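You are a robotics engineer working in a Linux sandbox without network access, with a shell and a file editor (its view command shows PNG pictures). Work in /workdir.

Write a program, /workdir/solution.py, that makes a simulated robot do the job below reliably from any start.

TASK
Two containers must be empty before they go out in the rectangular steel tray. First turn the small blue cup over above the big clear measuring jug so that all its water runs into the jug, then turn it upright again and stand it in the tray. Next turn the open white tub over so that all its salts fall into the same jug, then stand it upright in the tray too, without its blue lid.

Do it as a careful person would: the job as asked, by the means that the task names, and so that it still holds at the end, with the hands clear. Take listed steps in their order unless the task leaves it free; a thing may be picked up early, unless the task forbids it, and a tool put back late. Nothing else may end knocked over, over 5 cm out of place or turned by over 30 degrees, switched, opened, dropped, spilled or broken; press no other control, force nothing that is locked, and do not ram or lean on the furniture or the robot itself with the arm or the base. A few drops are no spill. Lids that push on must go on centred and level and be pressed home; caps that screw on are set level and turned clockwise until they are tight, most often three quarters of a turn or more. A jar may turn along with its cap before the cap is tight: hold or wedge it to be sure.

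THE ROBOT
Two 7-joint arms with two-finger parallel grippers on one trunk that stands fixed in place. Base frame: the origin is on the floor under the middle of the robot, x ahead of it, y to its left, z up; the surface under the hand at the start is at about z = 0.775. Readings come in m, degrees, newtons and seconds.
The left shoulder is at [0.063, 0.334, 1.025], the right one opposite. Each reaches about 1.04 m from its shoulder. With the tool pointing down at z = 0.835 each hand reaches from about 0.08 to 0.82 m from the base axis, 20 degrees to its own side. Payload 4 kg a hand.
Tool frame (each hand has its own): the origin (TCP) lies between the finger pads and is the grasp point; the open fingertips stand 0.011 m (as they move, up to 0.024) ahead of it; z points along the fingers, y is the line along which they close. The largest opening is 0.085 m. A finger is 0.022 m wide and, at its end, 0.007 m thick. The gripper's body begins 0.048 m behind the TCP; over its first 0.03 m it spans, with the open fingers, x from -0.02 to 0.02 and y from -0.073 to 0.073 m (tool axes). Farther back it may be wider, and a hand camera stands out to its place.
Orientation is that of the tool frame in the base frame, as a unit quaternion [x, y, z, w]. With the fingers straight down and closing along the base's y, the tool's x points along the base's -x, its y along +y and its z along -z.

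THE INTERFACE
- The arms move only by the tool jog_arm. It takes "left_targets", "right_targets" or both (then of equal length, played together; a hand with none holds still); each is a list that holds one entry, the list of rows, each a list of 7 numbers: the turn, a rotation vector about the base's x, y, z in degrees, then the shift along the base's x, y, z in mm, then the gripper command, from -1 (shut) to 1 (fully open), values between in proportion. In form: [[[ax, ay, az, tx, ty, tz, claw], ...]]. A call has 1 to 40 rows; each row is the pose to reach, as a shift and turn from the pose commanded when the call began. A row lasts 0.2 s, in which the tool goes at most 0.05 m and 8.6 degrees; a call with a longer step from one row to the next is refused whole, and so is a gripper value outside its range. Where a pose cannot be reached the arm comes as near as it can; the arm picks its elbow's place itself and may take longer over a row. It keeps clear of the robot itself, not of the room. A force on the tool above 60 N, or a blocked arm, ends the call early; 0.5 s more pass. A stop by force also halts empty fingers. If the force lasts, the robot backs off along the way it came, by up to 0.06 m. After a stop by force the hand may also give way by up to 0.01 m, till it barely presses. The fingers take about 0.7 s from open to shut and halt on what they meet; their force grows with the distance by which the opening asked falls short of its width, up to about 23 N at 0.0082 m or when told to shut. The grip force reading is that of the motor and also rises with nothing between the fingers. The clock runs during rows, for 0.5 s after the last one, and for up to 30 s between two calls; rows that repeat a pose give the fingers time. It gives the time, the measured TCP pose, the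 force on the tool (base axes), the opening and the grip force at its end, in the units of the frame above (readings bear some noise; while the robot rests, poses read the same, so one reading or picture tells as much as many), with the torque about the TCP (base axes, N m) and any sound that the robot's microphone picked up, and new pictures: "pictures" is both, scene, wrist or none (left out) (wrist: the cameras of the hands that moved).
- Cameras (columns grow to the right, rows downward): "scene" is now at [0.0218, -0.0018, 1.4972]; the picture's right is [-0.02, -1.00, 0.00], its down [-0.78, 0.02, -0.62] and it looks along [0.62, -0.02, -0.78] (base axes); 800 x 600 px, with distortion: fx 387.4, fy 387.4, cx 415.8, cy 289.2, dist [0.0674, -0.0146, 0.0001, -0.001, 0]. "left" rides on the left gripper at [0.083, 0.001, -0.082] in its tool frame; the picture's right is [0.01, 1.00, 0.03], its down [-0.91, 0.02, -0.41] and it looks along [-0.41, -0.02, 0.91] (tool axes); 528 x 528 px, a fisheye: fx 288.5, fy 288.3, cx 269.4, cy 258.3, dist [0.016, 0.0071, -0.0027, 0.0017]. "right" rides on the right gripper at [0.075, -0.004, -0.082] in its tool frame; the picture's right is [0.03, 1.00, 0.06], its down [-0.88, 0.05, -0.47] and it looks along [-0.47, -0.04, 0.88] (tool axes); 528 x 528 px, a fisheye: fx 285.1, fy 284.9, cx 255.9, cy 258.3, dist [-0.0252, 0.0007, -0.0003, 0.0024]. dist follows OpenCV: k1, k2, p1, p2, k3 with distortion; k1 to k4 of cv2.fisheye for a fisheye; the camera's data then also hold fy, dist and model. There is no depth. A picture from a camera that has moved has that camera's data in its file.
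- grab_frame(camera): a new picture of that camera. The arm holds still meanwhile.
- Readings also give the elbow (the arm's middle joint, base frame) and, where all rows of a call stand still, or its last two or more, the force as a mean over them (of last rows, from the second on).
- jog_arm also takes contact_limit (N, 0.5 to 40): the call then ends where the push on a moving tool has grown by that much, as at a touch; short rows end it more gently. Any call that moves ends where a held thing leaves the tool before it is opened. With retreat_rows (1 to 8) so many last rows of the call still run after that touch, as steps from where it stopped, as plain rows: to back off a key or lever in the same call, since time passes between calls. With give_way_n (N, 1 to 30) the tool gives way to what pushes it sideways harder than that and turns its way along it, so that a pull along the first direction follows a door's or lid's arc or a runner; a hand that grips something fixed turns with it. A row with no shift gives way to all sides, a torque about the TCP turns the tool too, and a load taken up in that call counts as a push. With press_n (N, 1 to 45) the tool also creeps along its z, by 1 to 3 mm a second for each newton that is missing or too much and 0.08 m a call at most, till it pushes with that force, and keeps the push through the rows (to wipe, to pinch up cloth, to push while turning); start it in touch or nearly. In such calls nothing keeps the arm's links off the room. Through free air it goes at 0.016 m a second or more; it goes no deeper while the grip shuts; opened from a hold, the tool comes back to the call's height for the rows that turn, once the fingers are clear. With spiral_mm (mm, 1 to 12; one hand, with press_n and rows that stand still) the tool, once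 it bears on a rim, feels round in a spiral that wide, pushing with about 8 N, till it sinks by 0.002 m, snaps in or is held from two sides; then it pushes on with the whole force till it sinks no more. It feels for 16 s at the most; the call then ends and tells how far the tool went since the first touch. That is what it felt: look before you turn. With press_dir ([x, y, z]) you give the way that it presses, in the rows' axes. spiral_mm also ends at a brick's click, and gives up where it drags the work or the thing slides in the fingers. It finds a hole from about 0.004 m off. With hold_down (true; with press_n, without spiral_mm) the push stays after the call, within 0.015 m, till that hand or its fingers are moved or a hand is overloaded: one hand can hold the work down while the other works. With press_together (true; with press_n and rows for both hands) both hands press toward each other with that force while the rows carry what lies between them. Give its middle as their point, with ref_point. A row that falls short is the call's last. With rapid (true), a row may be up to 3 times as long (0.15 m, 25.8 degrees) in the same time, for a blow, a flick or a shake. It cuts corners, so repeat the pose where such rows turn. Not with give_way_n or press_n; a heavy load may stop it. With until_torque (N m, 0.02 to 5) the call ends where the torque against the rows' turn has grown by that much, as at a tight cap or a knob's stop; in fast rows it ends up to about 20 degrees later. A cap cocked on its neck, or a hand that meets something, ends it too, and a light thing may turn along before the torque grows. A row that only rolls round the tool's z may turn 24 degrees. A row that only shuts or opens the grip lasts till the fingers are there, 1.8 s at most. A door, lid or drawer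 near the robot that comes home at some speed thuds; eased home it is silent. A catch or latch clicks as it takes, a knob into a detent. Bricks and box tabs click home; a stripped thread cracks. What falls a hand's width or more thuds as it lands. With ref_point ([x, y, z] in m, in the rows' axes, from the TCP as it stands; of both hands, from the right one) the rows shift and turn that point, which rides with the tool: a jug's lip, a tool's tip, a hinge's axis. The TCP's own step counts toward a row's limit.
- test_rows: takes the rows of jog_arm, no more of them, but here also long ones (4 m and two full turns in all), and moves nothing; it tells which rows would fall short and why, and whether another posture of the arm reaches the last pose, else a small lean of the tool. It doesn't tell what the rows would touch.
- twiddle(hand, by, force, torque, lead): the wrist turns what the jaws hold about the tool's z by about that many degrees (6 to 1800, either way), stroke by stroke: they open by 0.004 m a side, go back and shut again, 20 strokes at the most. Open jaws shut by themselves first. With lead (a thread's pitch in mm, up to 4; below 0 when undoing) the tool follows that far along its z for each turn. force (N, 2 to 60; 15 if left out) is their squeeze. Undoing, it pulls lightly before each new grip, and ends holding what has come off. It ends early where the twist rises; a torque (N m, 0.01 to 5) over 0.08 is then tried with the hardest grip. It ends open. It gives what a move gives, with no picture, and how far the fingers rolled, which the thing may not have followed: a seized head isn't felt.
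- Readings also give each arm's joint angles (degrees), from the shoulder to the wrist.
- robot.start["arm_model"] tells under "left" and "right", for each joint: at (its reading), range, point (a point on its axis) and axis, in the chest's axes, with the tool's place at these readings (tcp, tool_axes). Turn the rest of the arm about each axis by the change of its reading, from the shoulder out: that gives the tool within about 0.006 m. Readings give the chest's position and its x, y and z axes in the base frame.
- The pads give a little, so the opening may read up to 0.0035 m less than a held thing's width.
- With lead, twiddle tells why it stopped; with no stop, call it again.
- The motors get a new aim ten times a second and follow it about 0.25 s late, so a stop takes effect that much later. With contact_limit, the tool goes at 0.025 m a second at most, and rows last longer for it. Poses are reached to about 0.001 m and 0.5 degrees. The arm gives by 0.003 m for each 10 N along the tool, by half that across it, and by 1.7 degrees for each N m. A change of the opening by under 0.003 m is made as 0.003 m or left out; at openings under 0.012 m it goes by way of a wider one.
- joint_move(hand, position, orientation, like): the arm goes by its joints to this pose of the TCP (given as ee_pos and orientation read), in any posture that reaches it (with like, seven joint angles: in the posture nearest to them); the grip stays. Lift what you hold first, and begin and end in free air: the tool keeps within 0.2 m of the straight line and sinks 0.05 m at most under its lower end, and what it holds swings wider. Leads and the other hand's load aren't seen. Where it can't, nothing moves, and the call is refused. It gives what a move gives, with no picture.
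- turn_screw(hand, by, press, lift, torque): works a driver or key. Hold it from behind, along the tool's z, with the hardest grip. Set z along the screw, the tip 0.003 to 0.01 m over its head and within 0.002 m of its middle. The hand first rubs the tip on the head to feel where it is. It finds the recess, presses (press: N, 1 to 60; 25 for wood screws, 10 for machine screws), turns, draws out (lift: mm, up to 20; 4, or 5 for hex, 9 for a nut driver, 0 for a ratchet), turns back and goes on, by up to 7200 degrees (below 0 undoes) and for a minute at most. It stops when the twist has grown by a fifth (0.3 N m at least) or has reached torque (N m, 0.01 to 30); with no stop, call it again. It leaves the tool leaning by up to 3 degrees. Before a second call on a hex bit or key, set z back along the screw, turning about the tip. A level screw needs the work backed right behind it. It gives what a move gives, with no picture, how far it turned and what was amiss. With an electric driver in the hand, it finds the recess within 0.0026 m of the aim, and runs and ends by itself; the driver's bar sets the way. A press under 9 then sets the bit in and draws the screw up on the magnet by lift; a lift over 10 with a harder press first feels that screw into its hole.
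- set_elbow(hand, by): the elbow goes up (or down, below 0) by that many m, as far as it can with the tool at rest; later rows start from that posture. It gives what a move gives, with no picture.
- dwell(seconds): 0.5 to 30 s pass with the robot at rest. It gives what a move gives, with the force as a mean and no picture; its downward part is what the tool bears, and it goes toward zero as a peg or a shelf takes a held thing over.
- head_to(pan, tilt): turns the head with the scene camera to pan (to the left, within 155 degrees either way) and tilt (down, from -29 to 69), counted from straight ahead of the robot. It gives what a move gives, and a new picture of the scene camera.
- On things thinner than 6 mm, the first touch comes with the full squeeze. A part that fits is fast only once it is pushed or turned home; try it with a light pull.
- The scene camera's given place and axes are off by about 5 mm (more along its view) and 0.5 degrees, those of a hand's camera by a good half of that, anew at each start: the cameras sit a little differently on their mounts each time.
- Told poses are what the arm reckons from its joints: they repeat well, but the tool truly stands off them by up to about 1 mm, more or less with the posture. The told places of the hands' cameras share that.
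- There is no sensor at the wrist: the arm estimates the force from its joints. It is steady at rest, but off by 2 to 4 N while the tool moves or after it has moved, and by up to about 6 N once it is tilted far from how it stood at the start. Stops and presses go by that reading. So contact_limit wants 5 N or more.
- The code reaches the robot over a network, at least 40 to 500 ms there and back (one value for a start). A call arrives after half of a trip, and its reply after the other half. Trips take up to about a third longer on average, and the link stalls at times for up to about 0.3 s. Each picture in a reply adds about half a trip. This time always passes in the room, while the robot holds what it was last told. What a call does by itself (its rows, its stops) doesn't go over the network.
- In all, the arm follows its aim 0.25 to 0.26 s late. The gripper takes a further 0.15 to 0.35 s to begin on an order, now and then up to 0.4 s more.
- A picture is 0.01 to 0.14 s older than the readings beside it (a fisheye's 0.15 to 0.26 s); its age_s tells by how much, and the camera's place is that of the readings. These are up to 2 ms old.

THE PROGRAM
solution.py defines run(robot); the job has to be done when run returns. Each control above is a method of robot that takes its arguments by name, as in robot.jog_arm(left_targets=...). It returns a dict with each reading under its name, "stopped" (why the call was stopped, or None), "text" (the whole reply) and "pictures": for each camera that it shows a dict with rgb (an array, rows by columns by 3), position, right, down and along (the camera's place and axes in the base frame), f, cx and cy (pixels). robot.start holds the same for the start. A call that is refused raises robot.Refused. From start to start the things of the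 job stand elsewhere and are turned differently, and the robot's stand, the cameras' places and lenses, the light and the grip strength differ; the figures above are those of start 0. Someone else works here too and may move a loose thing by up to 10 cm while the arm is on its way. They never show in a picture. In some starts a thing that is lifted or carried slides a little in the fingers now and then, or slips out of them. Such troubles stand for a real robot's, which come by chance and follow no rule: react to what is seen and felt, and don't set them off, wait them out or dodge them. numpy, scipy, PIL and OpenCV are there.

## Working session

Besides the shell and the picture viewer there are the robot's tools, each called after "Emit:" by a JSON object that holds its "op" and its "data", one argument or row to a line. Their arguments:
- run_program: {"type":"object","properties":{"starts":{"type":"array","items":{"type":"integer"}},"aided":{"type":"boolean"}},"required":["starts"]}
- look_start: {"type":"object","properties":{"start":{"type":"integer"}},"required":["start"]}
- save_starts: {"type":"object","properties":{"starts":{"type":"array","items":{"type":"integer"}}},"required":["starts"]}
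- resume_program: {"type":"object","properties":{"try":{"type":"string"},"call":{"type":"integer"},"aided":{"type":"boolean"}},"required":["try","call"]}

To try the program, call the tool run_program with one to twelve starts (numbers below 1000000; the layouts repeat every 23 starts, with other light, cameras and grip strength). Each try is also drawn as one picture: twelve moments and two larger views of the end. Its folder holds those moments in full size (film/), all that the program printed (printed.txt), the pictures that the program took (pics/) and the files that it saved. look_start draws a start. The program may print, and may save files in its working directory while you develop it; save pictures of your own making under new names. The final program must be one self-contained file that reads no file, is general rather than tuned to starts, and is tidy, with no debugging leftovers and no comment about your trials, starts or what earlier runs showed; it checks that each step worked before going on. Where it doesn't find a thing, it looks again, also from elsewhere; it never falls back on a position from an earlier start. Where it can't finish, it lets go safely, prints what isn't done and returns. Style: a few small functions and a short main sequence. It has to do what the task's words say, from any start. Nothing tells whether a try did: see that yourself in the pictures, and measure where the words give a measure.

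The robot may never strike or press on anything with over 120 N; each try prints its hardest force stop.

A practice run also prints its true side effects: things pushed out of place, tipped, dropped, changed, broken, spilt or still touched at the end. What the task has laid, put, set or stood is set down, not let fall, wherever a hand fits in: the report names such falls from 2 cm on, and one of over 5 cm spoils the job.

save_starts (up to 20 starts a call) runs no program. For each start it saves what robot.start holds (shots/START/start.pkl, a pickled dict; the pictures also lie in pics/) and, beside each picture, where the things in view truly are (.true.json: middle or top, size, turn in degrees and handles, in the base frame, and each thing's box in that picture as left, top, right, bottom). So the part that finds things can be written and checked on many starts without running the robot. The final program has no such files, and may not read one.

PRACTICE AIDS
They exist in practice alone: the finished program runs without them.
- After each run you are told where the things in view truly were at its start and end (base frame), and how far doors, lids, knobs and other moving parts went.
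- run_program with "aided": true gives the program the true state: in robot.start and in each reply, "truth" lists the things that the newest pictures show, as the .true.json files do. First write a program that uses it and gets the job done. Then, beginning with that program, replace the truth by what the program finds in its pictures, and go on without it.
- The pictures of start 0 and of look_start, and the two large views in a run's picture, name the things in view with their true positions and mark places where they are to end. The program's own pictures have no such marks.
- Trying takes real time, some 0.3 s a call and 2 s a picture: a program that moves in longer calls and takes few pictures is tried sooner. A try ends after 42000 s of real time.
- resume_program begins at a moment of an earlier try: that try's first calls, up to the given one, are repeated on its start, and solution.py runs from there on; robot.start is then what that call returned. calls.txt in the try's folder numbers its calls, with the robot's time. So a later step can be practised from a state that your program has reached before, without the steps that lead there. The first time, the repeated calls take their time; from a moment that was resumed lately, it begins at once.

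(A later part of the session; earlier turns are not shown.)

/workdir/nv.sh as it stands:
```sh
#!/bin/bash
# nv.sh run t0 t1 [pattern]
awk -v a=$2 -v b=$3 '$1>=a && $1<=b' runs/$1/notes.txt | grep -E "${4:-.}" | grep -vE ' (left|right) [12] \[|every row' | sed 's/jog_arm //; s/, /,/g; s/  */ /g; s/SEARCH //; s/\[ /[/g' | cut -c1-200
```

Emit:
{"op": "run_program", "data": {
  "starts": [78,71,73,81,82,83,84,85,86,87,88,89],
  "aided": true
}}

```text
start 78: the program ran to its end; ended at 211 s after 122 calls; force stops 0; side effects: something was spilt; picture: runs/014_start78/film.png
truly, at the start (base frame, m): blue dosing cup middle [0.343, -0.137, 0.73], turned -107.0 degrees; measuring jug middle [0.615, 0.008, 0.779], turned 57.0 degrees; dressing tray top [0.289, 0.299, 0.712], turned 12.0 degrees; salts tub middle [0.233, -0.13, 0.736], turned 33.0 degrees; dressing tray middle [0.289, 0.299, 0.728], turned 12.0 degrees; steel gallipot middle [0.494, 0.256, 0.726], turned 172.0 degrees; Sunday lid middle [0.544, 0.159, 0.732], turned to -0.0 degrees (shut 0.0, open 125.0)
truly, at the end (base frame, m): blue dosing cup middle [0.335, 0.309, 0.733], turned -73.0 degrees; measuring jug middle [0.615, 0.008, 0.779], turned 57.0 degrees; dressing tray top [0.289, 0.299, 0.712], turned 12.0 degrees; salts tub middle [0.255, 0.297, 0.739], turned 28.0 degrees; dressing tray middle [0.289, 0.299, 0.728], turned 12.0 degrees; teaspoon middle [0.521, 0.448, 0.716], turned -115.0 degrees; steel gallipot middle [0.494, 0.256, 0.726], turned 172.0 degrees
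truly, parts that move: Sunday lid turns from 0 (shut) to 125 (open) degrees: -0 at the start, -0 to -0 on the way, -0 at the end; Saturday lid turns from 0 (shut) to 125 (open) degrees: -0 at the start, -0 to -0 on the way, -0 at the end; Friday lid turns from 0 (shut) to 125 (open) degrees: -0 at the start, -0 to -0 on the way, -0 at the end; Thursday lid turns from 0 (shut) to 125 (open) degrees: -0 at the start, -0 to -0 on the way, -0 at the end; Wednesday lid turns from 0 (shut) to 125 (open) degrees: -0 at the start, -0 to -0 on the way, -0 at the end; Tuesday lid turns from 0 (shut) to 125 (open) degrees: -0 at the start, -0 to -0 on the way, -0 at the end; Monday lid turns from 0 (shut) to 125 (open) degrees: -0 at the start, -0 to -0 on the way, -0 at the end; hand gel pump bottle pump slides from 0 (shut) to 13 (open) mm: -0 at the start, -0 to -0 on the way, -0 at the end

start 71: the program ran to its end; ended at 282 s after 185 calls; force stops 0; side effects: none; picture: runs/014_start71/film.png
truly, at the start (base frame, m): blue dosing cup middle [0.641, -0.059, 0.794], turned -167.0 degrees; measuring jug middle [0.75, 0.085, 0.848], turned 114.0 degrees; dressing tray top [0.604, 0.427, 0.775], turned -142.0 degrees; salts tub middle [0.58, -0.395, 0.801], turned -164.0 degrees
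truly, at the end (base frame, m): blue dosing cup middle [0.563, 0.404, 0.797], turned -159.0 degrees; measuring jug middle [0.75, 0.085, 0.848], turned 114.0 degrees; dressing tray top [0.605, 0.427, 0.775], turned -142.0 degrees; salts tub middle [0.636, 0.448, 0.804], turned -168.0 degrees; dressing tray middle [0.605, 0.427, 0.792], turned -142.0 degrees; teaspoon middle [0.8, 0.54, 0.779], turned -84.0 degrees; steel gallipot middle [0.775, 0.34, 0.79], turned -147.0 degrees
truly, parts that move: Sunday lid turns from 0 (shut) to 125 (open) degrees: -0 at the start, -0 to -0 on the way, -0 at the end; Saturday lid turns from 0 (shut) to 125 (open) degrees: -0 at the start, -0 to -0 on the way, -0 at the end; Friday lid turns from 0 (shut) to 125 (open) degrees: -0 at the start, -0 to -0 on the way, -0 at the end; Thursday lid turns from 0 (shut) to 125 (open) degrees: -0 at the start, -0 to -0 on the way, -0 at the end; Wednesday lid turns from 0 (shut) to 125 (open) degrees: -0 at the start, -0 to -0 on the way, -0 at the end; Tuesday lid turns from 0 (shut) to 125 (open) degrees: -0 at the start, -0 to -0 on the way, -0 at the end; Monday lid turns from 0 (shut) to 125 (open) degrees: -0 at the start, -0 to -0 on the way, -0 at the end
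Attempt 1 ended: something is in the way of the hand

start 73: the program ran to its end; ended at 182 s after 122 calls; force stops 0; side effects: none; picture: runs/014_start73/film.png
truly, at the start (base frame, m): blue dosing cup middle [0.302, -0.302, 0.785], turned -87.0 degrees; measuring jug middle [0.391, 0.099, 0.839], turned 168.0 degrees; dressing tray top [0.394, 0.32, 0.767], turned 106.0 degrees; salts tub middle [0.438, -0.108, 0.793], turned -134.0 degrees; dressing tray middle [0.394, 0.32, 0.784], turned 106.0 degrees
truly, at the end (base frame, m): blue dosing cup middle [0.413, 0.272, 0.788], turned -64.0 degrees; measuring jug middle [0.391, 0.099, 0.839], turned 168.0 degrees; dressing tray top [0.396, 0.326, 0.767], turned 106.0 degrees; salts tub middle [0.39, 0.355, 0.796], turned -87.0 degrees; dressing tray middle [0.396, 0.326, 0.784], turned 106.0 degrees; teaspoon middle [0.533, 0.509, 0.77], turned -41.0 degrees; steel gallipot middle [0.523, 0.326, 0.782], turned -166.0 degrees
truly, parts that move: Sunday lid turns from 0 (shut) to 125 (open) degrees: -0 at the start, -0 to -0 on the way, -0 at the end; Saturday lid turns from 0 (shut) to 125 (open) degrees: -0 at the start, -0 to -0 on the way, -0 at the end; Friday lid turns from 0 (shut) to 125 (open) degrees: -0 at the start, -0 to -0 on the way, -0 at the end; Thursday lid turns from 0 (shut) to 125 (open) degrees: -0 at the start, -0 to -0 on the way, -0 at the end; Wednesday lid turns from 0 (shut) to 125 (open) degrees: -0 at the start, -0 to -0 on the way, -0 at the end; Tuesday lid turns from 0 (shut) to 125 (open) degrees: -0 at the start, -0 to -0 on the way, -0 at the end; Monday lid turns from 0 (shut) to 125 (open) degrees: -0 at the start, -0 to -0 on the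 way, -0 at the end; tweezer arm turns from 0 (shut) to 2 (open) degrees: -0 at the start, -0 to -0 on the way, -0 at the end

start 81: the program ran to its end; ended at 186 s after 126 calls; force stops 0; side effects: none; picture: runs/014_start81/film.png
truly, at the start (base frame, m): blue dosing cup middle [0.518, -0.187, 0.78], turned 102.0 degrees; measuring jug middle [0.585, 0.045, 0.833], turned -54.0 degrees; dressing tray top [0.359, 0.196, 0.762], turned -127.0 degrees; salts tub middle [0.258, -0.172, 0.787], turned -131.0 degrees; dressing tray middle [0.359, 0.196, 0.779], turned -127.0 degrees; Sunday lid middle [0.565, 0.204, 0.783], turned to -0.0 degrees (shut 0.0, open 125.0); Saturday lid middle [0.59, 0.194, 0.783], turned to -0.0 degrees (shut 0.0, open 125.0)
truly, at the end (base frame, m): blue dosing cup middle [0.392, 0.236, 0.783], turned 110.0 degrees; measuring jug middle [0.585, 0.045, 0.833], turned -54.0 degrees; dressing tray top [0.36, 0.196, 0.762], turned -129.0 degrees; salts tub middle [0.337, 0.168, 0.79], turned -113.0 degrees; dressing tray middle [0.36, 0.196, 0.779], turned -129.0 degrees; steel gallipot middle [0.506, 0.316, 0.776], turned 165.0 degrees; Sunday lid middle [0.565, 0.204, 0.783], turned to -0.0 degrees (shut 0.0, open 125.0); Saturday lid middle [0.59, 0.194, 0.783], turned to -0.0 degrees (shut 0.0, open 125.0); teaspoon middle [0.557, 0.491, 0.765], turned -131.0 degrees; Friday lid middle [0.615, 0.184, 0.783], turned to -0.0 degrees (shut 0.0, open 125.0); Thursday lid middle [0.639, 0.174, 0.783], turned to -0.0 degrees (shut 0.0, open 125.0); pill box middle [0.639, 0.173, 0.769], turned 157.0 degrees; Wednesday lid middle [0.664, 0.163, 0.783], turned to -0.0 degrees (shut 0.0, open 125.0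); capsule dish middle [0.681, 0.366, 0.768], turned 175.0 degrees
truly, parts that move: Sunday lid turns from 0 (shut) to 125 (open) degrees: -0 at the start, -0 to -0 on the way, -0 at the end; Saturday lid turns from 0 (shut) to 125 (open) degrees: -0 at the start, -0 to -0 on the way, -0 at the end; Tuesday lid turns from 0 (shut) to 125 (open) degrees: -0 at the start, -0 to -0 on the way, -0 at the end; Friday lid turns from 0 (shut) to 125 (open) degrees: -0 at the start, -0 to -0 on the way, -0 at the end; Thursday lid turns from 0 (shut) to 125 (open) degrees: -0 at the start, -0 to -0 on the way, -0 at the end; Wednesday lid turns from 0 (shut) to 125 (open) degrees: -0 at the start, -0 to -0 on the way, -0 at the end; Monday lid turns from 0 (shut) to 125 (open) degrees: -0 at the start, -0 to -0 on the way, -0 at the end; tweezer arm turns from 0 (shut) to 2 (open) degrees: -0 at the start, -0 to -0 on the way, -0 at the end

start 82: the program ran to its end; ended at 254 s after 148 calls; force stops 0; side effects: none; picture: runs/014_start82/film.png
truly, at the start (base frame, m): blue dosing cup middle [0.349, -0.298, 0.768], turned 173.0 degrees; measuring jug middle [0.463, -0.25, 0.821], turned 87.0 degrees; dressing tray top [0.411, 0.292, 0.75], turned -152.0 degrees; salts tub middle [0.261, -0.24, 0.776], turned 106.0 degrees; Sunday lid middle [0.576, 0.114, 0.772], turned to -0.0 degrees (shut 0.0, open 125.0); Saturday lid middle [0.602, 0.109, 0.772], turned to -0.0 degrees (shut 0.0, open 125.0); dressing tray middle [0.411, 0.292, 0.767], turned -152.0 degrees
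truly, at the end (base frame, m): blue dosing cup middle [0.368, 0.272, 0.772], turned -175.0 degrees; measuring jug middle [0.463, -0.25, 0.821], turned 87.0 degrees; dressing tray top [0.411, 0.292, 0.75], turned -153.0 degrees; salts tub middle [0.443, 0.299, 0.779], turned 146.0 degrees; dressing tray middle [0.411, 0.292, 0.767], turned -153.0 degrees; teaspoon middle [0.627, 0.441, 0.754], turned -94.0 degrees; steel gallipot middle [0.621, 0.302, 0.765], turned 146.0 degrees
truly, parts that move: Sunday lid turns from 0 (shut) to 125 (open) degrees: -0 at the start, -0 to -0 on the way, -0 at the end; Saturday lid turns from 0 (shut) to 125 (open) degrees: -0 at the start, -0 to -0 on the way, -0 at the end; Friday lid turns from 0 (shut) to 125 (open) degrees: -0 at the start, -0 to -0 on the way, -0 at the end; Thursday lid turns from 0 (shut) to 125 (open) degrees: -0 at the start, -0 to -0 on the way, -0 at the end; Wednesday lid turns from 0 (shut) to 125 (open) degrees: -0 at the start, -0 to -0 on the way, -0 at the end; Tuesday lid turns from 0 (shut) to 125 (open) degrees: -0 at the start, -0 to -0 on the way, -0 at the end; Monday lid turns from 0 (shut) to 125 (open) degrees: -0 at the start, -0 to -0 on the way, -0 at the end; tweezer arm turns from 0 (shut) to 2 (open) degrees: -0 at the start, -0 to -0 on the way, -0 at the end

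start 83: the program ran to its end; ended at 188 s after 126 calls; force stops 0; side effects: none; picture: runs/014_start83/film.png
truly, at the start (base frame, m): blue dosing cup middle [0.684, -0.287, 0.709], turned -25.0 degrees; measuring jug middle [0.69, -0.077, 0.756], turned -18.0 degrees; dressing tray top [0.77, 0.3, 0.692], turned -98.0 degrees; salts tub middle [0.589, -0.287, 0.715], turned -83.0 degrees
truly, at the end (base frame, m): blue dosing cup middle [0.761, 0.253, 0.711], turned -62.0 degrees; measuring jug middle [0.69, -0.077, 0.756], turned -18.0 degrees; dressing tray top [0.767, 0.296, 0.692], turned -99.0 degrees; salts tub middle [0.773, 0.325, 0.718], turned -52.0 degrees; dressing tray middle [0.767, 0.296, 0.708], turned -99.0 degrees
truly, parts that move: Sunday lid turns from 0 (shut) to 125 (open) degrees: -0 at the start, -0 to -0 on the way, -0 at the end; Saturday lid turns from 0 (shut) to 125 (open) degrees: -0 at the start, -0 to -0 on the way, -0 at the end; Friday lid turns from 0 (shut) to 125 (open) degrees: -0 at the start, -0 to -0 on the way, -0 at the end; Thursday lid turns from 0 (shut) to 125 (open) degrees: -0 at the start, -0 to -0 on the way, -0 at the end; Wednesday lid turns from 0 (shut) to 125 (open) degrees: -0 at the start, -0 to -0 on the way, -0 at the end; Tuesday lid turns from 0 (shut) to 125 (open) degrees: -0 at the start, -0 to -0 on the way, -0 at the end; Monday lid turns from 0 (shut) to 125 (open) degrees: -0 at the start, -0 to -0 on the way, -0 at the end; thermometer key slides from 0 (shut) to 2 (open) mm: -0 at the start, -0 to -0 on the way, -0 at the end

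start 84: the program ran to its end; ended at 674 s after 423 calls; force stops 0; side effects: none; picture: runs/014_start84/film.png
truly, at the start (base frame, m): blue dosing cup middle [0.469, -0.35, 0.793], turned -142.0 degrees; measuring jug middle [0.566, -0.001, 0.847], turned -72.0 degrees; dressing tray top [0.62, 0.379, 0.774], turned -75.0 degrees; salts tub middle [0.737, -0.222, 0.8], turned -172.0 degrees
truly, at the end (base frame, m): blue dosing cup middle [0.633, 0.331, 0.796], turned -99.0 degrees; measuring jug middle [0.566, -0.001, 0.847], turned -72.0 degrees; dressing tray top [0.62, 0.379, 0.774], turned -75.0 degrees; salts tub middle [0.611, 0.414, 0.803], turned -134.0 degrees; dressing tray middle [0.62, 0.379, 0.792], turned -75.0 degrees; steel gallipot middle [0.805, 0.199, 0.79], turned 158.0 degrees; teaspoon middle [0.864, 0.396, 0.778], turned -96.0 degrees
truly, parts that move: Sunday lid turns from 0 (shut) to 125 (open) degrees: -0 at the start, -0 to -0 on the way, -0 at the end; Saturday lid turns from 0 (shut) to 125 (open) degrees: -0 at the start, -0 to -0 on the way, -0 at the end; Friday lid turns from 0 (shut) to 125 (open) degrees: -0 at the start, -0 to -0 on the way, -0 at the end; Thursday lid turns from 0 (shut) to 125 (open) degrees: -0 at the start, -0 to -0 on the way, -0 at the end; Wednesday lid turns from 0 (shut) to 125 (open) degrees: -0 at the start, -0 to -0 on the way, -0 at the end; thermometer key slides from 0 (shut) to 2 (open) mm: -0 at the start, -0 to -0 on the way, -0 at the end; Monday lid turns from 0 (shut) to 125 (open) degrees: -0 at the start, -0 to -0 on the way, -0 at the end; Tuesday lid turns from 0 (shut) to 125 (open) degrees: -0 at the start, -0 to -0 on the way, -0 at the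 end
Attempt 1 ended: the jug is no longer seen
Attempt 2 ended: the tub is not seen in the fingers
Attempt 3 ended: the left hand can't get at the jug

start 85: the program ran to its end; ended at 626 s after 368 calls; force stops 0; side effects: salts tub tipped; spare cup tipped; salts tub on the floor; spilled 11 ml or g; dressing tray was pushed out of place; salts tub was dropped, not set down; picture: runs/014_start85/film.png
truly, at the start (base frame, m): blue dosing cup middle [0.44, -0.353, 0.727], turned -138.0 degrees; measuring jug middle [0.512, -0.132, 0.776], turned -98.0 degrees; dressing tray top [0.428, 0.208, 0.709], turned 87.0 degrees; salts tub middle [0.274, -0.4, 0.733], turned -16.0 degrees; Sunday lid middle [0.659, 0.115, 0.73], turned to -0.0 degrees (shut 0.0, open 125.0); steel gallipot middle [0.548, 0.161, 0.723], turned 116.0 degrees; Saturday lid middle [0.674, 0.095, 0.73], turned to -0.0 degrees (shut 0.0, open 125.0); Friday lid middle [0.69, 0.075, 0.73], turned to -0.0 degrees (shut 0.0, open 125.0); Thursday lid middle [0.705, 0.055, 0.73], turned to -0.0 degrees (shut 0.0, open 125.0); Wednesday lid middle [0.721, 0.035, 0.73], turned to -0.0 degrees (shut 0.0, open 125.0); pill box middle [0.704, 0.055, 0.717], turned 128.0 degrees; dressing tray middle [0.428, 0.208, 0.726], turned 87.0 degrees; Tuesday lid middle [0.736, 0.016, 0.73], turned to -0.0 degrees (shut 0.0, open 125.0); Monday lid middle [0.752, -0.004, 0.73], turned to -0.0 degrees (shut 0.0, open 125.0); tweezer arm middle [0.741, 0.162, 0.711], turned to -0.0 degrees (shut 0.0, open 2.0); tweezers middle [0.747, 0.159, 0.708], turned -119.0 degrees
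truly, at the end (base frame, m): measuring jug middle [0.512, -0.132, 0.776], turned -98.0 degrees; dressing tray top [0.331, 0.301, 0.709], turned 148.0 degrees; salts tub middle [0.17, 0.731, 0.027], turned -124.0 degrees; steel gallipot middle [0.548, 0.161, 0.723], turned 116.0 degrees; Sunday lid middle [0.659, 0.115, 0.73], turned to -0.0 degrees (shut 0.0, open 125.0); Saturday lid middle [0.674, 0.095, 0.73], turned to -0.0 degrees (shut 0.0, open 125.0); dressing tray middle [0.331, 0.301, 0.726], turned 148.0 degrees; Friday lid middle [0.69, 0.075, 0.73], turned to -0.0 degrees (shut 0.0, open 125.0)
truly, parts that move: Sunday lid turns from 0 (shut) to 125 (open) degrees: -0 at the start, -0 to -0 on the way, -0 at the end; Saturday lid turns from 0 (shut) to 125 (open) degrees: -0 at the start, -0 to -0 on the way, -0 at the end; Friday lid turns from 0 (shut) to 125 (open) degrees: -0 at the start, -0 to -0 on the way, -0 at the end; Thursday lid turns from 0 (shut) to 125 (open) degrees: -0 at the start, -0 to -0 on the way, -0 at the end; Wednesday lid turns from 0 (shut) to 125 (open) degrees: -0 at the start, -0 to -0 on the way, -0 at the end; Tuesday lid turns from 0 (shut) to 125 (open) degrees: -0 at the start, -0 to -0 on the way, -0 at the end; Monday lid turns from 0 (shut) to 125 (open) degrees: -0 at the start, -0 to -0 on the way, -0 at the end; tweezer arm turns from 0 (shut) to 2 (open) degrees: -0 at the start, -0 to -0 on the way, -0 at the end
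Attempt 1 ended: the jug is no longer seen
Attempt 2 ended: the cup is no longer seen
Attempt 3 ended: the cup is no longer seen
Attempt 4 ended: the cup is no longer seen
Attempt 5 ended: the cup is no longer seen
Not done: the cup is not in the tray
Not done: the tub is not in the tray

start 86: the program ran to its end; ended at 241 s after 152 calls; force stops 0; side effects: none; picture: runs/014_start86/film.png
truly, at the start (base frame, m): blue dosing cup middle [0.307, -0.322, 0.724], turned -97.0 degrees; measuring jug middle [0.406, -0.033, 0.774], turned -165.0 degrees; dressing tray top [0.339, 0.315, 0.707], turned -76.0 degrees; salts tub middle [0.444, -0.222, 0.731], turned -66.0 degrees
truly, at the end (base frame, m): blue dosing cup middle [0.36, 0.279, 0.727], turned -101.0 degrees; measuring jug middle [0.406, -0.033, 0.774], turned -165.0 degrees; dressing tray top [0.349, 0.319, 0.707], turned -75.0 degrees; salts tub middle [0.342, 0.346, 0.734], turned -37.0 degrees; dressing tray middle [0.349, 0.319, 0.723], turned -75.0 degrees; teaspoon middle [0.508, 0.364, 0.71], turned -149.0 degrees
truly, parts that move: Friday lid turns from 0 (shut) to 125 (open) degrees: -0 at the start, -0 to -0 on the way, -0 at the end; Thursday lid turns from 0 (shut) to 125 (open) degrees: -0 at the start, -0 to -0 on the way, -0 at the end; Saturday lid turns from 0 (shut) to 125 (open) degrees: -0 at the start, -0 to -0 on the way, -0 at the end; Wednesday lid turns from 0 (shut) to 125 (open) degrees: -0 at the start, -0 to -0 on the way, -0 at the end; Sunday lid turns from 0 (shut) to 125 (open) degrees: -0 at the start, -0 to -0 on the way, -0 at the end; Tuesday lid turns from 0 (shut) to 125 (open) degrees: -0 at the start, -0 to -0 on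 the way, -0 at the end; Monday lid turns from 0 (shut) to 125 (open) degrees: -0 at the start, -0 to -0 on the way, -0 at the end; hand gel pump bottle pump slides from 0 (shut) to 13 (open) mm: -0 at the start, -0 to -0 on the way, -0 at the end

start 87: the program ran to its end; ended at 495 s after 334 calls; force stops 0; side effects: salts tub tipped; spilled 12 ml or g; salts tub was dropped, not set down; something was spilt; picture: runs/014_start87/film.png
truly, at the start (base frame, m): blue dosing cup middle [0.297, -0.114, 0.801], turned 121.0 degrees; measuring jug middle [0.448, -0.064, 0.855], turned 95.0 degrees; dressing tray top [0.307, 0.28, 0.782], turned 84.0 degrees; salts tub middle [0.38, -0.333, 0.808], turned 8.0 degrees; dressing tray middle [0.307, 0.28, 0.799], turned 84.0 degrees
truly, at the end (base frame, m): blue dosing cup middle [0.301, 0.226, 0.804], turned 99.0 degrees; measuring jug middle [0.448, -0.067, 0.855], turned 95.0 degrees; dressing tray top [0.307, 0.28, 0.782], turned 84.0 degrees; salts tub middle [0.438, 0.106, 0.815], turned -9.0 degrees; tub lid middle [0.51, -0.429, 0.785], turned -146.0 degrees; clear plastic bag middle [0.641, -0.295, 0.78]; gauze swab middle [0.638, -0.26, 0.78], its own corners [[0.66, -0.212, 0.782], [0.59, -0.238, 0.779], [0.615, -0.308, 0.78], [0.685, -0.282, 0.78]], 100% lying open; burn gel sachet middle [0.645, -0.414, 0.78]; plaster strip middle [0.667, -0.296, 0.779], its own corners [[0.707, -0.222, 0.779], [0.616, -0.23, 0.779], [0.627, -0.37, 0.779], [0.718, -0.363, 0.778]], 100% lying open
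truly, parts that move: Sunday lid turns from 0 (shut) to 125 (open) degrees: -0 at the start, -0 to -0 on the way, -0 at the end; Saturday lid turns from 0 (shut) to 125 (open) degrees: -0 at the start, -0 to -0 on the way, -0 at the end; Friday lid turns from 0 (shut) to 125 (open) degrees: -0 at the start, -0 to -0 on the way, -0 at the end; Thursday lid turns from 0 (shut) to 125 (open) degrees: -0 at the start, -0 to -0 on the way, -0 at the end; Wednesday lid turns from 0 (shut) to 125 (open) degrees: -0 at the start, -0 to -0 on the way, -0 at the end; Tuesday lid turns from 0 (shut) to 125 (open) degrees: -0 at the start, -0 to -0 on the way, -0 at the end; Monday lid turns from 0 (shut) to 125 (open) degrees: -0 at the start, -0 to -0 on the way, -0 at the end; tweezer arm turns from 0 (shut) to 2 (open) degrees: -0 at the start, -0 to -0 on the way, -0 at the end
Attempt 1 ended: stopped in row 4 (left hand): the held thing left the tool; the commanded pose is now the measured one
Attempt 2 ended: the tub is no longer seen
Attempt 3 ended: the tub is no longer seen
Attempt 4 ended: the tub is no longer seen
Attempt 5 ended: the tub is no longer seen
Not done: the tub is not emptied

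start 88: the program ran to its end; ended at 204 s after 140 calls; force stops 0; side effects: none; picture: runs/014_start88/film.png
truly, at the start (base frame, m): blue dosing cup middle [0.501, -0.302, 0.779], turned -169.0 degrees; measuring jug middle [0.776, 0.044, 0.833], turned 83.0 degrees; dressing tray top [0.463, 0.384, 0.76], turned 47.0 degrees; salts tub middle [0.449, -0.228, 0.786], turned -80.0 degrees
truly, at the end (base frame, m): blue dosing cup middle [0.428, 0.344, 0.782], turned -137.0 degrees; measuring jug middle [0.776, 0.044, 0.833], turned 83.0 degrees; dressing tray top [0.462, 0.378, 0.76], turned 47.0 degrees; salts tub middle [0.486, 0.398, 0.789], turned -35.0 degrees; dressing tray middle [0.462, 0.378, 0.778], turned 47.0 degrees; teaspoon middle [0.607, 0.484, 0.764], turned -61.0 degrees
truly, parts that move: Sunday lid turns from 0 (shut) to 125 (open) degrees: -0 at the start, -0 to -0 on the way, -0 at the end; Saturday lid turns from 0 (shut) to 125 (open) degrees: -0 at the start, -0 to -0 on the way, -0 at the end; Friday lid turns from 0 (shut) to 125 (open) degrees: -0 at the start, -0 to -0 on the way, -0 at the end; Thursday lid turns from 0 (shut) to 125 (open) degrees: -0 at the start, -0 to -0 on the way, -0 at the end; Wednesday lid turns from 0 (shut) to 125 (open) degrees: -0 at the start, -0 to -0 on the way, -0 at the end; Tuesday lid turns from 0 (shut) to 125 (open) degrees: -0 at the start, -0 to -0 on the way, -0 at the end; Monday lid turns from 0 (shut) to 125 (open) degrees: -0 at the start, -0 to -0 on the way, -0 at the end

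start 89: the program ran to its end; ended at 227 s after 129 calls; force stops 0; side effects: none; picture: runs/014_start89/film.png
truly, at the start (base frame, m): blue dosing cup middle [0.327, 0.0, 0.706], turned 68.0 degrees; measuring jug middle [0.557, 0.086, 0.754], turned 85.0 degrees; dressing tray top [0.362, 0.322, 0.69], turned 89.0 degrees; salts tub middle [0.285, -0.086, 0.712], turned 117.0 degrees; gauze swab middle [0.57, -0.198, 0.688], its own corners [[0.592, -0.158, 0.69], [0.53, -0.177, 0.687], [0.548, -0.239, 0.688], [0.611, -0.22, 0.689]], 100% lying open; crepe bandage middle [0.673, -0.115, 0.705]; clear plastic bag middle [0.571, -0.229, 0.688]; plaster strip middle [0.594, -0.231, 0.687], its own corners [[0.633, -0.169, 0.687], [0.553, -0.171, 0.687], [0.555, -0.294, 0.687], [0.635, -0.292, 0.687]], 100% lying open
truly, at the end (base frame, m): blue dosing cup middle [0.362, 0.275, 0.709], turned 92.0 degrees; measuring jug middle [0.557, 0.086, 0.754], turned 85.0 degrees; dressing tray top [0.362, 0.322, 0.69], turned 89.0 degrees; salts tub middle [0.363, 0.35, 0.715], turned 148.0 degrees; dressing tray middle [0.362, 0.322, 0.705], turned 89.0 degrees; teaspoon middle [0.523, 0.508, 0.693], turned -55.0 degrees
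truly, parts that move: Saturday lid turns from 0 (shut) to 125 (open) degrees: -0 at the start, -0 to -0 on the way, -0 at the end; Sunday lid turns from 0 (shut) to 125 (open) degrees: -0 at the start, -0 to -0 on the way, -0 at the end; Friday lid turns from 0 (shut) to 125 (open) degrees: -0 at the start, -0 to -0 on the way, -0 at the end; Thursday lid turns from 0 (shut) to 125 (open) degrees: -0 at the start, -0 to -0 on the way, -0 at the end; Wednesday lid turns from 0 (shut) to 125 (open) degrees: -0 at the start, -0 to -0 on the way, -0 at the end; Tuesday lid turns from 0 (shut) to 125 (open) degrees: -0 at the start, -0 to -0 on the way, -0 at the end; Monday lid turns from 0 (shut) to 125 (open) degrees: -0 at the start, -0 to -0 on the way, -0 at the end; hand gel pump bottle pump slides from 0 (shut) to 12 (open) mm: -0 at the start, -0 to -0 on the way, -0 at the end
```

```bash
cd /workdir; ./nv.sh 014_start87 120 200 | grep -v OPTIONS | cut -c1-190
```

```text
 123.1 #68 left 20 [0.3071,0.2378,0.8132] [-30,43,-17,124,-29,47,155] E [0.31,0.48,1.33] 0.0425 7.7 [2.4,-1.0,1.1] stopped in row 19 (left hand): the force on the tool changed by as much as 
 126.5 #70 left 5 [0.3074,0.238,0.8629] [-31,35,-18,123,-28,55,151] E [0.27,0.46,1.37] 0.0563 0.1 [1.7,-0.2,0.5] @3993
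 128.5 #71 left 6 [0.3612,0.3619,0.9877] [-41,29,-15,97,-19,89,146] E [0.21,0.47,1.39] 0.0851 0.1 [1.5,-0.6,-0.6] @4168
 128.5 cup [21] 0.47/0.13 [0.302 0.224 0.825 1.001 0. ] moved [0.4 -0.8 0. ] err [1. -1.6 -0.9] tilt 0 @4197
 134.8 #74 left 22 [0.3945,-0.3149,0.9794] [37,58,-24,44,-24,70,84] E [0.35,0.12,1.25] 0.0851 0.0 [0.1,0.4,1.8] @4771
 136.2 #75 set_elbow left 0 [0.394,-0.3149,0.9798] [41,56,-12,45,-35,72,88] E [0.33,0.1,1.26] 0.0851 0.0 [1.5,-0.7,0.0] @4878
 137.7 tub [22] 0.44/0.11 [0.381 -0.332 0.836 1.001 0. ] moved [0.5 0.4 0. ] err [1.4 0.6 -2.4] tilt 0 @5002
 139.8 #79 left 4 [0.3825,-0.3303,0.874] [41,63,-14,51,-36,61,95] E [0.34,0.08,1.21] 0.0851 0.0 [1.8,-0.8,2.1] @5124
 139.8 tub [23] 0.36/0.19 [0.381 -0.332 0.836 1.001 0. ] moved [-0.7 -0.1 0. ] err [0.7 0.6 -2.4] tilt 0 @5145
 141.5 tub [24] 0.29/0.05 [0.383 -0.331 0.836 1.001 0. ] moved [1.9 1.2 0. ] err [2.6 1.8 -2.4] tilt 0 @5282
 147.1 #84 left 16 [0.384,-0.3297,0.8202] [41,68,-15,51,-36,57,99] E [0.36,0.08,1.18] 0.0851 0.0 [1.4,-0.3,2.2] @5638
 149.9 HOLD tub 25 0.45/0.07 FULL grasp [4. 0.2 16.8] err [0.8 1.1 -1. ] tilt 0 @5820
 155.7 #89 left 18 [0.4518,0.0637,1.0265] [1,19,-7,105,-50,60,110] E [0.2,0.33,1.42] 0.0727 22.6 [1.6,0.2,0.8] @6261
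 156.7 #90 set_elbow left 0 [0.4518,0.0634,1.0264] [1,19,-7,105,-50,60,110] E [0.2,0.33,1.42] 0.0727 23.0 [1.8,0.4,0.7] @6354
 158.2 HOLD tub 26 0.43/0.11 FULL grasp [1.4 -0.6 17.2] err [-0.6 3.1 -0.4] tilt 3 @6528
 158.2 jug [26] 0.05/0.05 NONE [0.452 -0.078 0.929 1.001 0. ] moved [-0.3 2.3 0. ] err [2.4 1.7 -3.8] tilt 0 @6528
 162.3 #96 left 4 [0.3821,0.0913,1.1057] [-2,4,-6,107,-47,71,103] E [0.09,0.34,1.44] 0.0727 22.7 [2.2,1.6,-0.2] @6935
 164.5 #98 left 5 [0.5219,0.0912,1.1058] [-1,22,-5,83,-44,75,98] E [0.22,0.34,1.41] 0.0727 22.9 [1.0,-0.8,-0.1] @7165
 166.5 #100 left 4 [0.4515,0.0635,1.0496] [2,17,-6,103,-49,63,107] E [0.18,0.33,1.43] 0.0727 22.7 [2.2,0.2,0.1] @7369
 166.5 HOLD tub 27 0.44/0.09 FULL grasp [1.2 -0.7 16.7] err [0.2 3.3 -1.5] tilt 3 @7397
 166.5 HOLD tub 28 0.40/0.00 FULL grasp [1.2 -0.5 16.8] err [-69.4 30.1 55.5] tilt 3 @7398
 166.5 HOLD tub 29 0.41/0.12 FULL grasp [1.1 -1. 17.4] err [70. 30.1 56.2] tilt 3 @7398
 166.5 HOLD tub 30 0.43/0.10 FULL grasp [1.2 -0.5 17.1] err [-0. 2.3 -0.3] tilt 3 @7398
 166.5 jug [28,29,30] 0.08/0.03 [0.452 -0.079 0.929 1.001 0. ] moved [-0.2 1.1 0. ] err [2.5 0.5 -3.8] tilt 0 @7399
 169.8 #102 left 3 [0.4513,0.0342,1.0016] [4,21,-8,107,-53,54,111] E [0.21,0.32,1.42] 0.0727 22.9 [2.1,0.2,0.3] @7714
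 169.8 HOLD tub 31 0.44/0.00 FULL grasp [1. -0.4 16.8] err [-0.1 3.2 -0.6] tilt 3 @7756
 169.8 jug [31] 0.05/0.04 NONE [0.545 -0.155 0.929 1.001 0. ] moved [93.1 -75.4 0. ] err [95.6 -74.9 -3.8] tilt 0 @7756
 172.0 #104 left 3 [0.452,0.035,1.0494] [4,18,-7,102,-49,60,104] E [0.19,0.33,1.42] 0.0727 22.5 [1.7,-1.3,-0.6] @7952
 174.1 #106 left 4 [0.3815,0.0627,1.1056] [1,4,-7,107,-48,67,100] E [0.09,0.33,1.44] 0.0727 22.7 [3.1,0.1,-1.2] @8153
 176.4 #108 left 5 [0.5222,0.0634,1.1057] [1,23,-6,83,-44,72,96] E [0.22,0.33,1.41] 0.0727 23.3 [1.8,-0.5,-1.4] @8385
 178.4 #110 left 4 [0.4517,0.034,1.0492] [3,17,-9,102,-49,59,103] E [0.19,0.33,1.42] 0.0727 22.8 [1.3,0.0,0.9] @8573
 178.4 HOLD tub 32 0.43/0.08 FULL grasp [1.1 -0.4 17.1] err [0.6 2. 3.5] tilt 9 @8596
 178.4 HOLD tub 33 0.39/0.00 FULL grasp [-0.2 -0.1 12.8] err [-69.6 30.8 55.4] tilt 9 @8596
 178.4 HOLD tub 34 0.40/0.00 FULL grasp [-0.2 -0.7 12.7] err [70.5 31.6 55.4] tilt 9 @8596
 178.4 HOLD tub 35 0.39/0.00 FULL grasp [-2.5 -1. 7.1] err [-0.4 4.4 -6.7] tilt 9 @8597
 178.4 jug [33,34,35] 0.08/0.04 [0.452 -0.08 0.929 1.001 0. ] moved [-0.1 -0.4 0. ] err [2.4 0.1 -3.8] tilt 0 @8597
 182.5 #113 left 4 [0.4529,0.0578,1.037] [2,18,-6,104,-50,61,108] E [0.2,0.33,1.42] 0.0727 23.1 [1.0,0.7,-0.9] @8894
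 183.6 #114 set_elbow left 0 [0.4529,0.0578,1.037] [2,18,-6,104,-50,61,108] E [0.2,0.33,1.42] 0.0727 22.3 [1.1,0.6,-1.0] @8969
 185.1 HOLD tub 36 0.39/0.00 FULL grasp [-2.2 0.1 6. ] err [0.1 3.9 -7. ] tilt 9 @9073
 185.1 jug [36] 0.07/0.03 [0.452 -0.08 0.929 1.001 0. ] moved [-0. 0.1 0. ] err [2.4 0.2 -3.8] tilt 0 @9073
 187.0 HOLD tub 37 0.38/0.00 FULL grasp [-2.4 -0. 6.3] err [0.4 4. -7.4] tilt 9 @9214
 187.0 jug [37] 0.05/0.04 NONE [0.452 -0.081 0.929 1.001 0. ] moved [0.2 -0.9 0. ] err [2.6 -0.6 -3.8] tilt 0 @9215
 191.1 #122 left 4 [0.3827,0.0558,1.1056] [3,5,-7,107,-48,67,99] E [0.1,0.33,1.44] 0.0727 22.8 [3.4,-0.5,-0.5] @9449
 193.2 #124 left 5 [0.5233,0.0556,1.1051] [3,23,-5,82,-44,72,95] E [0.23,0.33,1.41] 0.0727 22.8 [0.6,0.7,0.3] @9592
 195.3 #126 left 4 [0.4521,0.0286,1.0497] [4,18,-9,102,-49,59,103] E [0.19,0.32,1.43] 0.0727 23.3 [1.1,0.2,1.7] @9690
 195.3 HOLD tub 38 0.41/0.00 FULL grasp [-2.5 0.5 6.1] err [1.6 2.9 -2.6] tilt 12 @9705
 195.3 HOLD tub 39 0.40/0.00 FULL grasp [-4.3 0.1 -0.2] err [-69.2 32.1 47.3] tilt 12 @9705
 195.3 HOLD tub 40 0.38/0.00 FULL grasp [-4.7 0. -0.3] err [71.3 32.3 46.9] tilt 12 @9705
 195.3 HOLD tub 41 0.41/0.00 FULL grasp [-5.5 0.4 -2.4] err [0.5 6.1 -10.7] tilt 12 @9706
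 195.3 jug [39,40,41] 0.13/0.04 [0.452 -0.08 0.929 1.001 0. ] moved [0.1 -0.1 0. ] err [2.5 0.1 -3.8] tilt 0 @9706
 199.5 #129 left 4 [0.4517,0.054,1.0468] [1,17,-8,103,-49,61,106] E [0.19,0.33,1.43] 0.0727 23.0 [2.1,-2.1,0.3] @9819
```

```bash
cd /workdir && ./nv.sh 014_start85 43 330 'SEARCH|HOLD|stopped' | cut -c1-150
```

```text
 46.7 cup [0,1,2,3,4,5,6,7,8,9] 0.60/0.16 [0.442 -0.355 0.743 0.906 0. ] moved [-108. -355.3 0. ] err [2. -2.3 -4.2] tilt 0 @80
 46.7 tub [0,1,2,3,4,5,6,7,8,9] 0.31/0.08 [0.275 -0.402 0.756 0.906 0. ] moved [-274.7 -402.5 0. ] err [1.3 -2.5 -4.1] tilt 0 @81
 46.7 jug [0,1,2,3,4,5,6,7,8,9] 0.16/0.05 [0.516 -0.116 0.841 0.906 0. ] moved [-34.3 -116.4 0. ] err [1.7 1.2 -5.4] tilt 0 @82
 46.7 tray [0,1,2,3,4,5,6,7,8,9] 0.28/0.16 [0.429 0.209 0.74 0.906 87.819] moved [-120.7 208.7 0. ] err [1.3 0.7 31. ] tilt 0 @83
 64.6 cup [10] 0.68/0.10 [0.44 -0.354 0.743 0.906 0. ] moved [-1.5 1.4 0. ] err [0.5 -0.9 -4.2] tilt 0 @109
 67.1 cup [11] 0.32/0.07 [0.44 -0.353 0.743 0.906 0. ] moved [-0. 1.1 0. ] err [0.5 0.1 -4.2] tilt 0 @114
 69.0 cup [12] 0.30/0.08 [0.441 -0.353 0.743 0.906 0. ] moved [0.4 -0.3 0. ] err [0.8 -0.2 -4.2] tilt 0 @119
 79.0 HOLD cup 13 0.65/0.00 FULL grasp [10.3 -0. 12.6] err [0. -0.3 -0.6] tilt 0 @136
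 87.9 HOLD cup 14 0.78/0.00 FULL grasp [12.5 -0. 13.9] err [-0.3 -0.6 -2.9] tilt 3 @224
 87.9 jug [14] 0.08/0.04 [0.516 -0.117 0.841 0.906 0. ] moved [0.1 -0.8 0. ] err [1.8 0.4 -5.4] tilt 0 @224
 90.4 HOLD cup 15 0.77/0.00 FULL grasp [12.6 0.1 13.8] err [0.1 -0.5 -3.1] tilt 3 @249
 90.4 jug [15] 0.10/0.05 [0.518 -0.122 0.841 0.906 0. ] moved [1.8 -4.8 0. ] err [3.6 -4.4 -5.4] tilt 0 @249
 92.7 HOLD cup 16 0.77/0.00 FULL grasp [12.4 -0.2 13.7] err [-0.3 -0.6 -3.1] tilt 4 @256
 92.7 jug [16] 0.11/0.06 [0.517 -0.122 0.841 0.906 0. ] moved [-0.4 -0.2 0. ] err [3.2 -4.6 -5.4] tilt 0 @256
 112.7 HOLD cup 17 0.76/0.00 empty grasp [12.6 -0.3 13.9] err [-0.3 -1.5 -3. ] tilt 4 @1784
 122.1 HOLD cup 18 0.74/0.00 empty grasp [12.8 0.2 14.2] err [0.3 -1. -3.1] tilt 3 @2652
 122.1 tray [18] 0.09/0.07 NONE [0.431 0.198 0.74 0.906 86.619] moved [1.3 -10.2 0. ] err [2.6 -9.6 31. ] tilt 0 @2653
 132.3 HOLD cup 19 0.74/0.00 empty grasp [12.4 -0. 14.2] err [0.2 -0.5 -3.1] tilt 3 @3550
 132.3 HOLD cup 20 0.75/0.00 empty grasp [12.2 -0.2 13.8] err [-62.5 41.1 53.3] tilt 3 @3550
 132.3 HOLD cup 21 0.74/0.00 empty grasp [12.6 0.1 14.3] err [74.4 12.6 52.9] tilt 3 @3550
 132.3 HOLD cup 22 0.75/0.00 empty grasp [13.1 0.2 13.9] err [0. -1.5 -2.7] tilt 3 @3551
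 132.3 tray [20,21,22] 0.15/0.09 [0.431 0.203 0.74 0.906 86.482] moved [1.7 -5.6 0. ] err [3. -4.9 31. ] tilt 0 @3551
 136.1 HOLD cup 23 0.64/0.00 FULL grasp [12.1 0.2 14.6] err [0.6 -1. -3. ] tilt 3 @3825
 136.1 tray [23] 0.15/0.06 [0.431 0.203 0.74 0.906 86.581] moved [-0.3 -0.1 0. ] err [2.6 -5. 31. ] tilt 0 @3825
 138.6 HOLD cup 24 0.66/0.00 FULL grasp [12.3 -0.2 14.2] err [0.2 -0.7 -3.1] tilt 3 @3989
 138.6 tray [24] 0.14/0.07 [0.43 0.203 0.74 0.906 86.46 ] moved [-0.2 0.2 0. ] err [2.4 -4.8 31. ] tilt 0 @3989
 146.6 #76 left 20 [0.4315,0.1689,0.7371] [-16,56,-13,111,-49,41,156] E [0.39,0.44,1.26] 0.0375 18.2 [-1.0,-0.6,0.8] stopped in row 19 (left hand): th
 152.2 cup [25] 0.45/0.13 [0.429 0.154 0.746 0.906 0. ] moved [0.2 -3. 0. ] err [0.8 -3.1 -3.6] tilt 0 @5069
 161.8 tub [26] 0.40/0.08 [0.275 -0.401 0.756 0.906 0. ] moved [-0.3 1.9 0. ] err [1. -0.6 -4.1] tilt 0 @5647
 164.2 tub [27] 0.27/0.11 [0.276 -0.404 0.756 0.906 0. ] moved [0.7 -2.9 0. ] err [1.7 -3.5 -4.1] tilt 0 @5776
 166.2 tub [28] 0.22/0.11 [0.276 -0.403 0.756 0.906 0. ] moved [0.7 0.7 0. ] err [2.3 -2.8 -4.1] tilt 0 @5882
 175.4 HOLD tub 29 0.40/0.06 FULL grasp [1.7 0.3 20.4] err [-0.4 -0.3 0.4] tilt 0 @6524
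 184.6 HOLD tub 30 0.45/0.09 FULL grasp [1.5 0.4 20.3] err [0.5 0.4 0.1] tilt 0 @7326
 184.6 jug [30] 0.05/0.05 NONE [0.518 -0.122 0.841 0.906 0. ] moved [0.5 0.6 0. ] err [3.7 -4. -5.4] tilt 0 @7326
 194.1 HOLD tub 31 0.45/0.00 FULL grasp [1.3 0.1 20.1] err [0.6 -0.3 0.1] tilt 0 @8126
 194.1 HOLD tub 32 0.45/0.00 FULL grasp [1.8 0.4 20.3] err [-71.8 19.9 55.8] tilt 0 @8126
 194.1 HOLD tub 33 0.48/0.00 FULL grasp [1.6 0.1 20.3] err [67.4 33.6 56.6] tilt 0 @8126
 194.1 HOLD tub 34 0.46/0.00 FULL grasp [1.7 0.5 20.5] err [0.1 -0.3 0. ] tilt 0 @8126
 194.1 jug [32,33,34] 0.07/0.04 [0.518 -0.122 0.841 0.906 0. ] moved [0.5 0.1 0. ] err [3.7 -4.5 -5.4] tilt 0 @8127
 197.4 HOLD tub 35 0.45/0.00 FULL grasp [1.7 0.5 20.6] err [0.1 0. -0.9] tilt 0 @8367
 197.4 jug [35] 0.06/0.05 NONE [0.518 -0.121 0.841 0.906 0. ] moved [-0.1 1.3 0. ] err [3.6 -3.2 -5.4] tilt 0 @8367
 207.1 HOLD tub 36 0.45/0.00 FULL grasp [1.6 0. 20.9] err [0.1 -0.5 -0.8] tilt 0 @8996
 207.1 HOLD tub 37 0.47/0.00 FULL grasp [1.4 0.6 20.4] err [-72.7 19.9 55.9] tilt 0 @8997
 207.1 HOLD tub 38 0.48/0.00 FULL grasp [1.9 -0. 20.5] err [67.4 34.9 55.4] tilt 0 @8997
 207.1 HOLD tub 39 0.45/0.00 FULL grasp [1.8 0.6 20. ] err [-0.1 -0.3 -0.9] tilt 0 @8997
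 207.1 jug [37,38,39] 0.07/0.03 [0.518 -0.118 0.841 0.906 0. ] moved [0. 3.7 0. ] err [3.7 -0.8 -5.4] tilt 0 @8998
 210.7 HOLD tub 40 0.44/0.00 FULL grasp [1.8 0.6 20.4] err [0.4 0.1 0.1] tilt 0 @9160
 210.7 jug [40] 0.06/0.06 NONE [0.63 -0.131 0.841 0.906 0. ] moved [112.8 -12.2 0. ] err [116.5 -13. -5.4] tilt 0 @9161
 220.7 HOLD tub 41 0.47/0.00 FULL grasp [1.6 0.4 20.6] err [0.6 -0.6 0.7] tilt 0 @9628
 220.7 HOLD tub 42 0.47/0.00 FULL grasp [1.8 0.7 20.2] err [-71.6 19.5 56.2] tilt 0 @9629
 220.7 HOLD tub 43 0.36/0.00 FULL grasp [0.3 -0.2 23. ] err [66. 35.1 59.1] tilt 0 @9629
 220.7 HOLD tub 44 0.35/0.00 FULL grasp [0.3 0.1 23.7] err [-0.5 0.7 2.8] tilt 0 @9629
 220.7 jug [42,43,44] 0.06/0.02 NONE [0.517 -0.118 0.841 0.906 0. ] moved [-0.8 0.9 0. ] err [2.9 0. -5.4] tilt 0 @9629
 231.8 #131 left 20 [0.277,-0.4026,0.7425] [50,70,-20,66,-44,27,97] E [0.32,0.03,1.17] 0.066 33.3 [-2.0,-1.2,-0.2] stopped in row 19 (left hand): the 
 277.7 cup [45,46,47,48,49,50,51,52,53,54] 0.56/0.16 [0.43 0.158 0.743 0.906 0. ] moved [-120.2 158.4 0. ] err [1.8 1.4 -7.2] tilt 0 @10694
 277.7 tub [45,46,47,48,49,50,51,52,53,54] 0.35/0.09 [0.278 -0.406 0.756 0.906 0. ] moved [-271.5 -405.9 0. ] err [1.5 -2.9 -4.1] tilt 0 @10694
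 277.7 jug [45,46,47,48,49,50,51,52,53,54] 0.08/0.05 [0.516 -0.116 0.841 0.906 0. ] moved [-34.1 -115.8 0. ] err [1.8 1.9 -5.4] tilt 0 @10695
 277.7 tray [45,46,47,48,49,50,51,52,53,54] 0.27/0.15 [0.429 0.209 0.74 0.906 87.432] moved [-120.8 208.8 0. ] err [1.2 0.8 31. ] tilt 0 @10696
 292.3 tub [55] 0.35/0.10 [0.278 -0.403 0.756 0.906 0. ] moved [-0.4 2.6 0. ] err [1. -0.2 -4.1] tilt 0 @10901
 294.7 tub [56] 0.24/0.13 [0.279 -0.402 0.756 0.906 0. ] moved [0.7 0.9 0. ] err [1.8 0.7 -4.1] tilt 0 @10933
 296.6 tub [57] 0.26/0.13 [0.279 -0.403 0.756 0.906 0. ] moved [0.3 -0.3 0. ] err [2. 0.4 -4.1] tilt 0 @10962
 305.7 HOLD tub 58 0.42/0.08 FULL grasp [2.7 -0.1 20.5] err [-0.6 0.1 0.2] tilt 0 @11073
 315.2 HOLD tub 59 0.49/0.00 FULL grasp [3. -0.2 20.5] err [-0.5 -0. -0.8] tilt 0 @11198
 315.2 jug [59] 0.08/0.04 [0.518 -0.121 0.841 0.906 0. ] moved [1.7 -5.5 0. ] err [3.5 -3.7 -5.4] tilt 0 @11198
 317.7 HOLD tub 60 0.46/0.00 FULL grasp [2.7 0.1 20.6] err [-0.3 0.1 0. ] tilt 0 @11225
 317.7 jug [60] 0.06/0.04 NONE [0.517 -0.122 0.841 0.906 0. ] moved [-0.1 -0.2 0. ] err [3.4 -3.9 -5.4] tilt 0 @11225
 327.4 HOLD tub 61 0.46/0.00 FULL grasp [2.9 -0.1 20.4] err [0.3 0.4 0.1] tilt 0 @11342
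 327.4 HOLD tub 62 0.48/0.00 FULL grasp [3. 0.3 20.3] err [-72.5 19.9 56.8] tilt 0 @11342
 327.4 HOLD tub 63 0.46/0.00 FULL grasp [3.4 0.1 20.7] err [67.6 35.5 56.8] tilt 0 @11342
 327.4 HOLD tub 64 0.47/0.07 FULL grasp [3.1 0.2 20.6] err [0.1 -0.4 -0.3] tilt 0 @11343
 327.4 jug [62,63,64] 0.08/0.04 [0.517 -0.121 0.841 0.906 0. ] moved [-0.2 0.4 0. ] err [3.3 -3.3 -5.4] tilt 0 @11343
```

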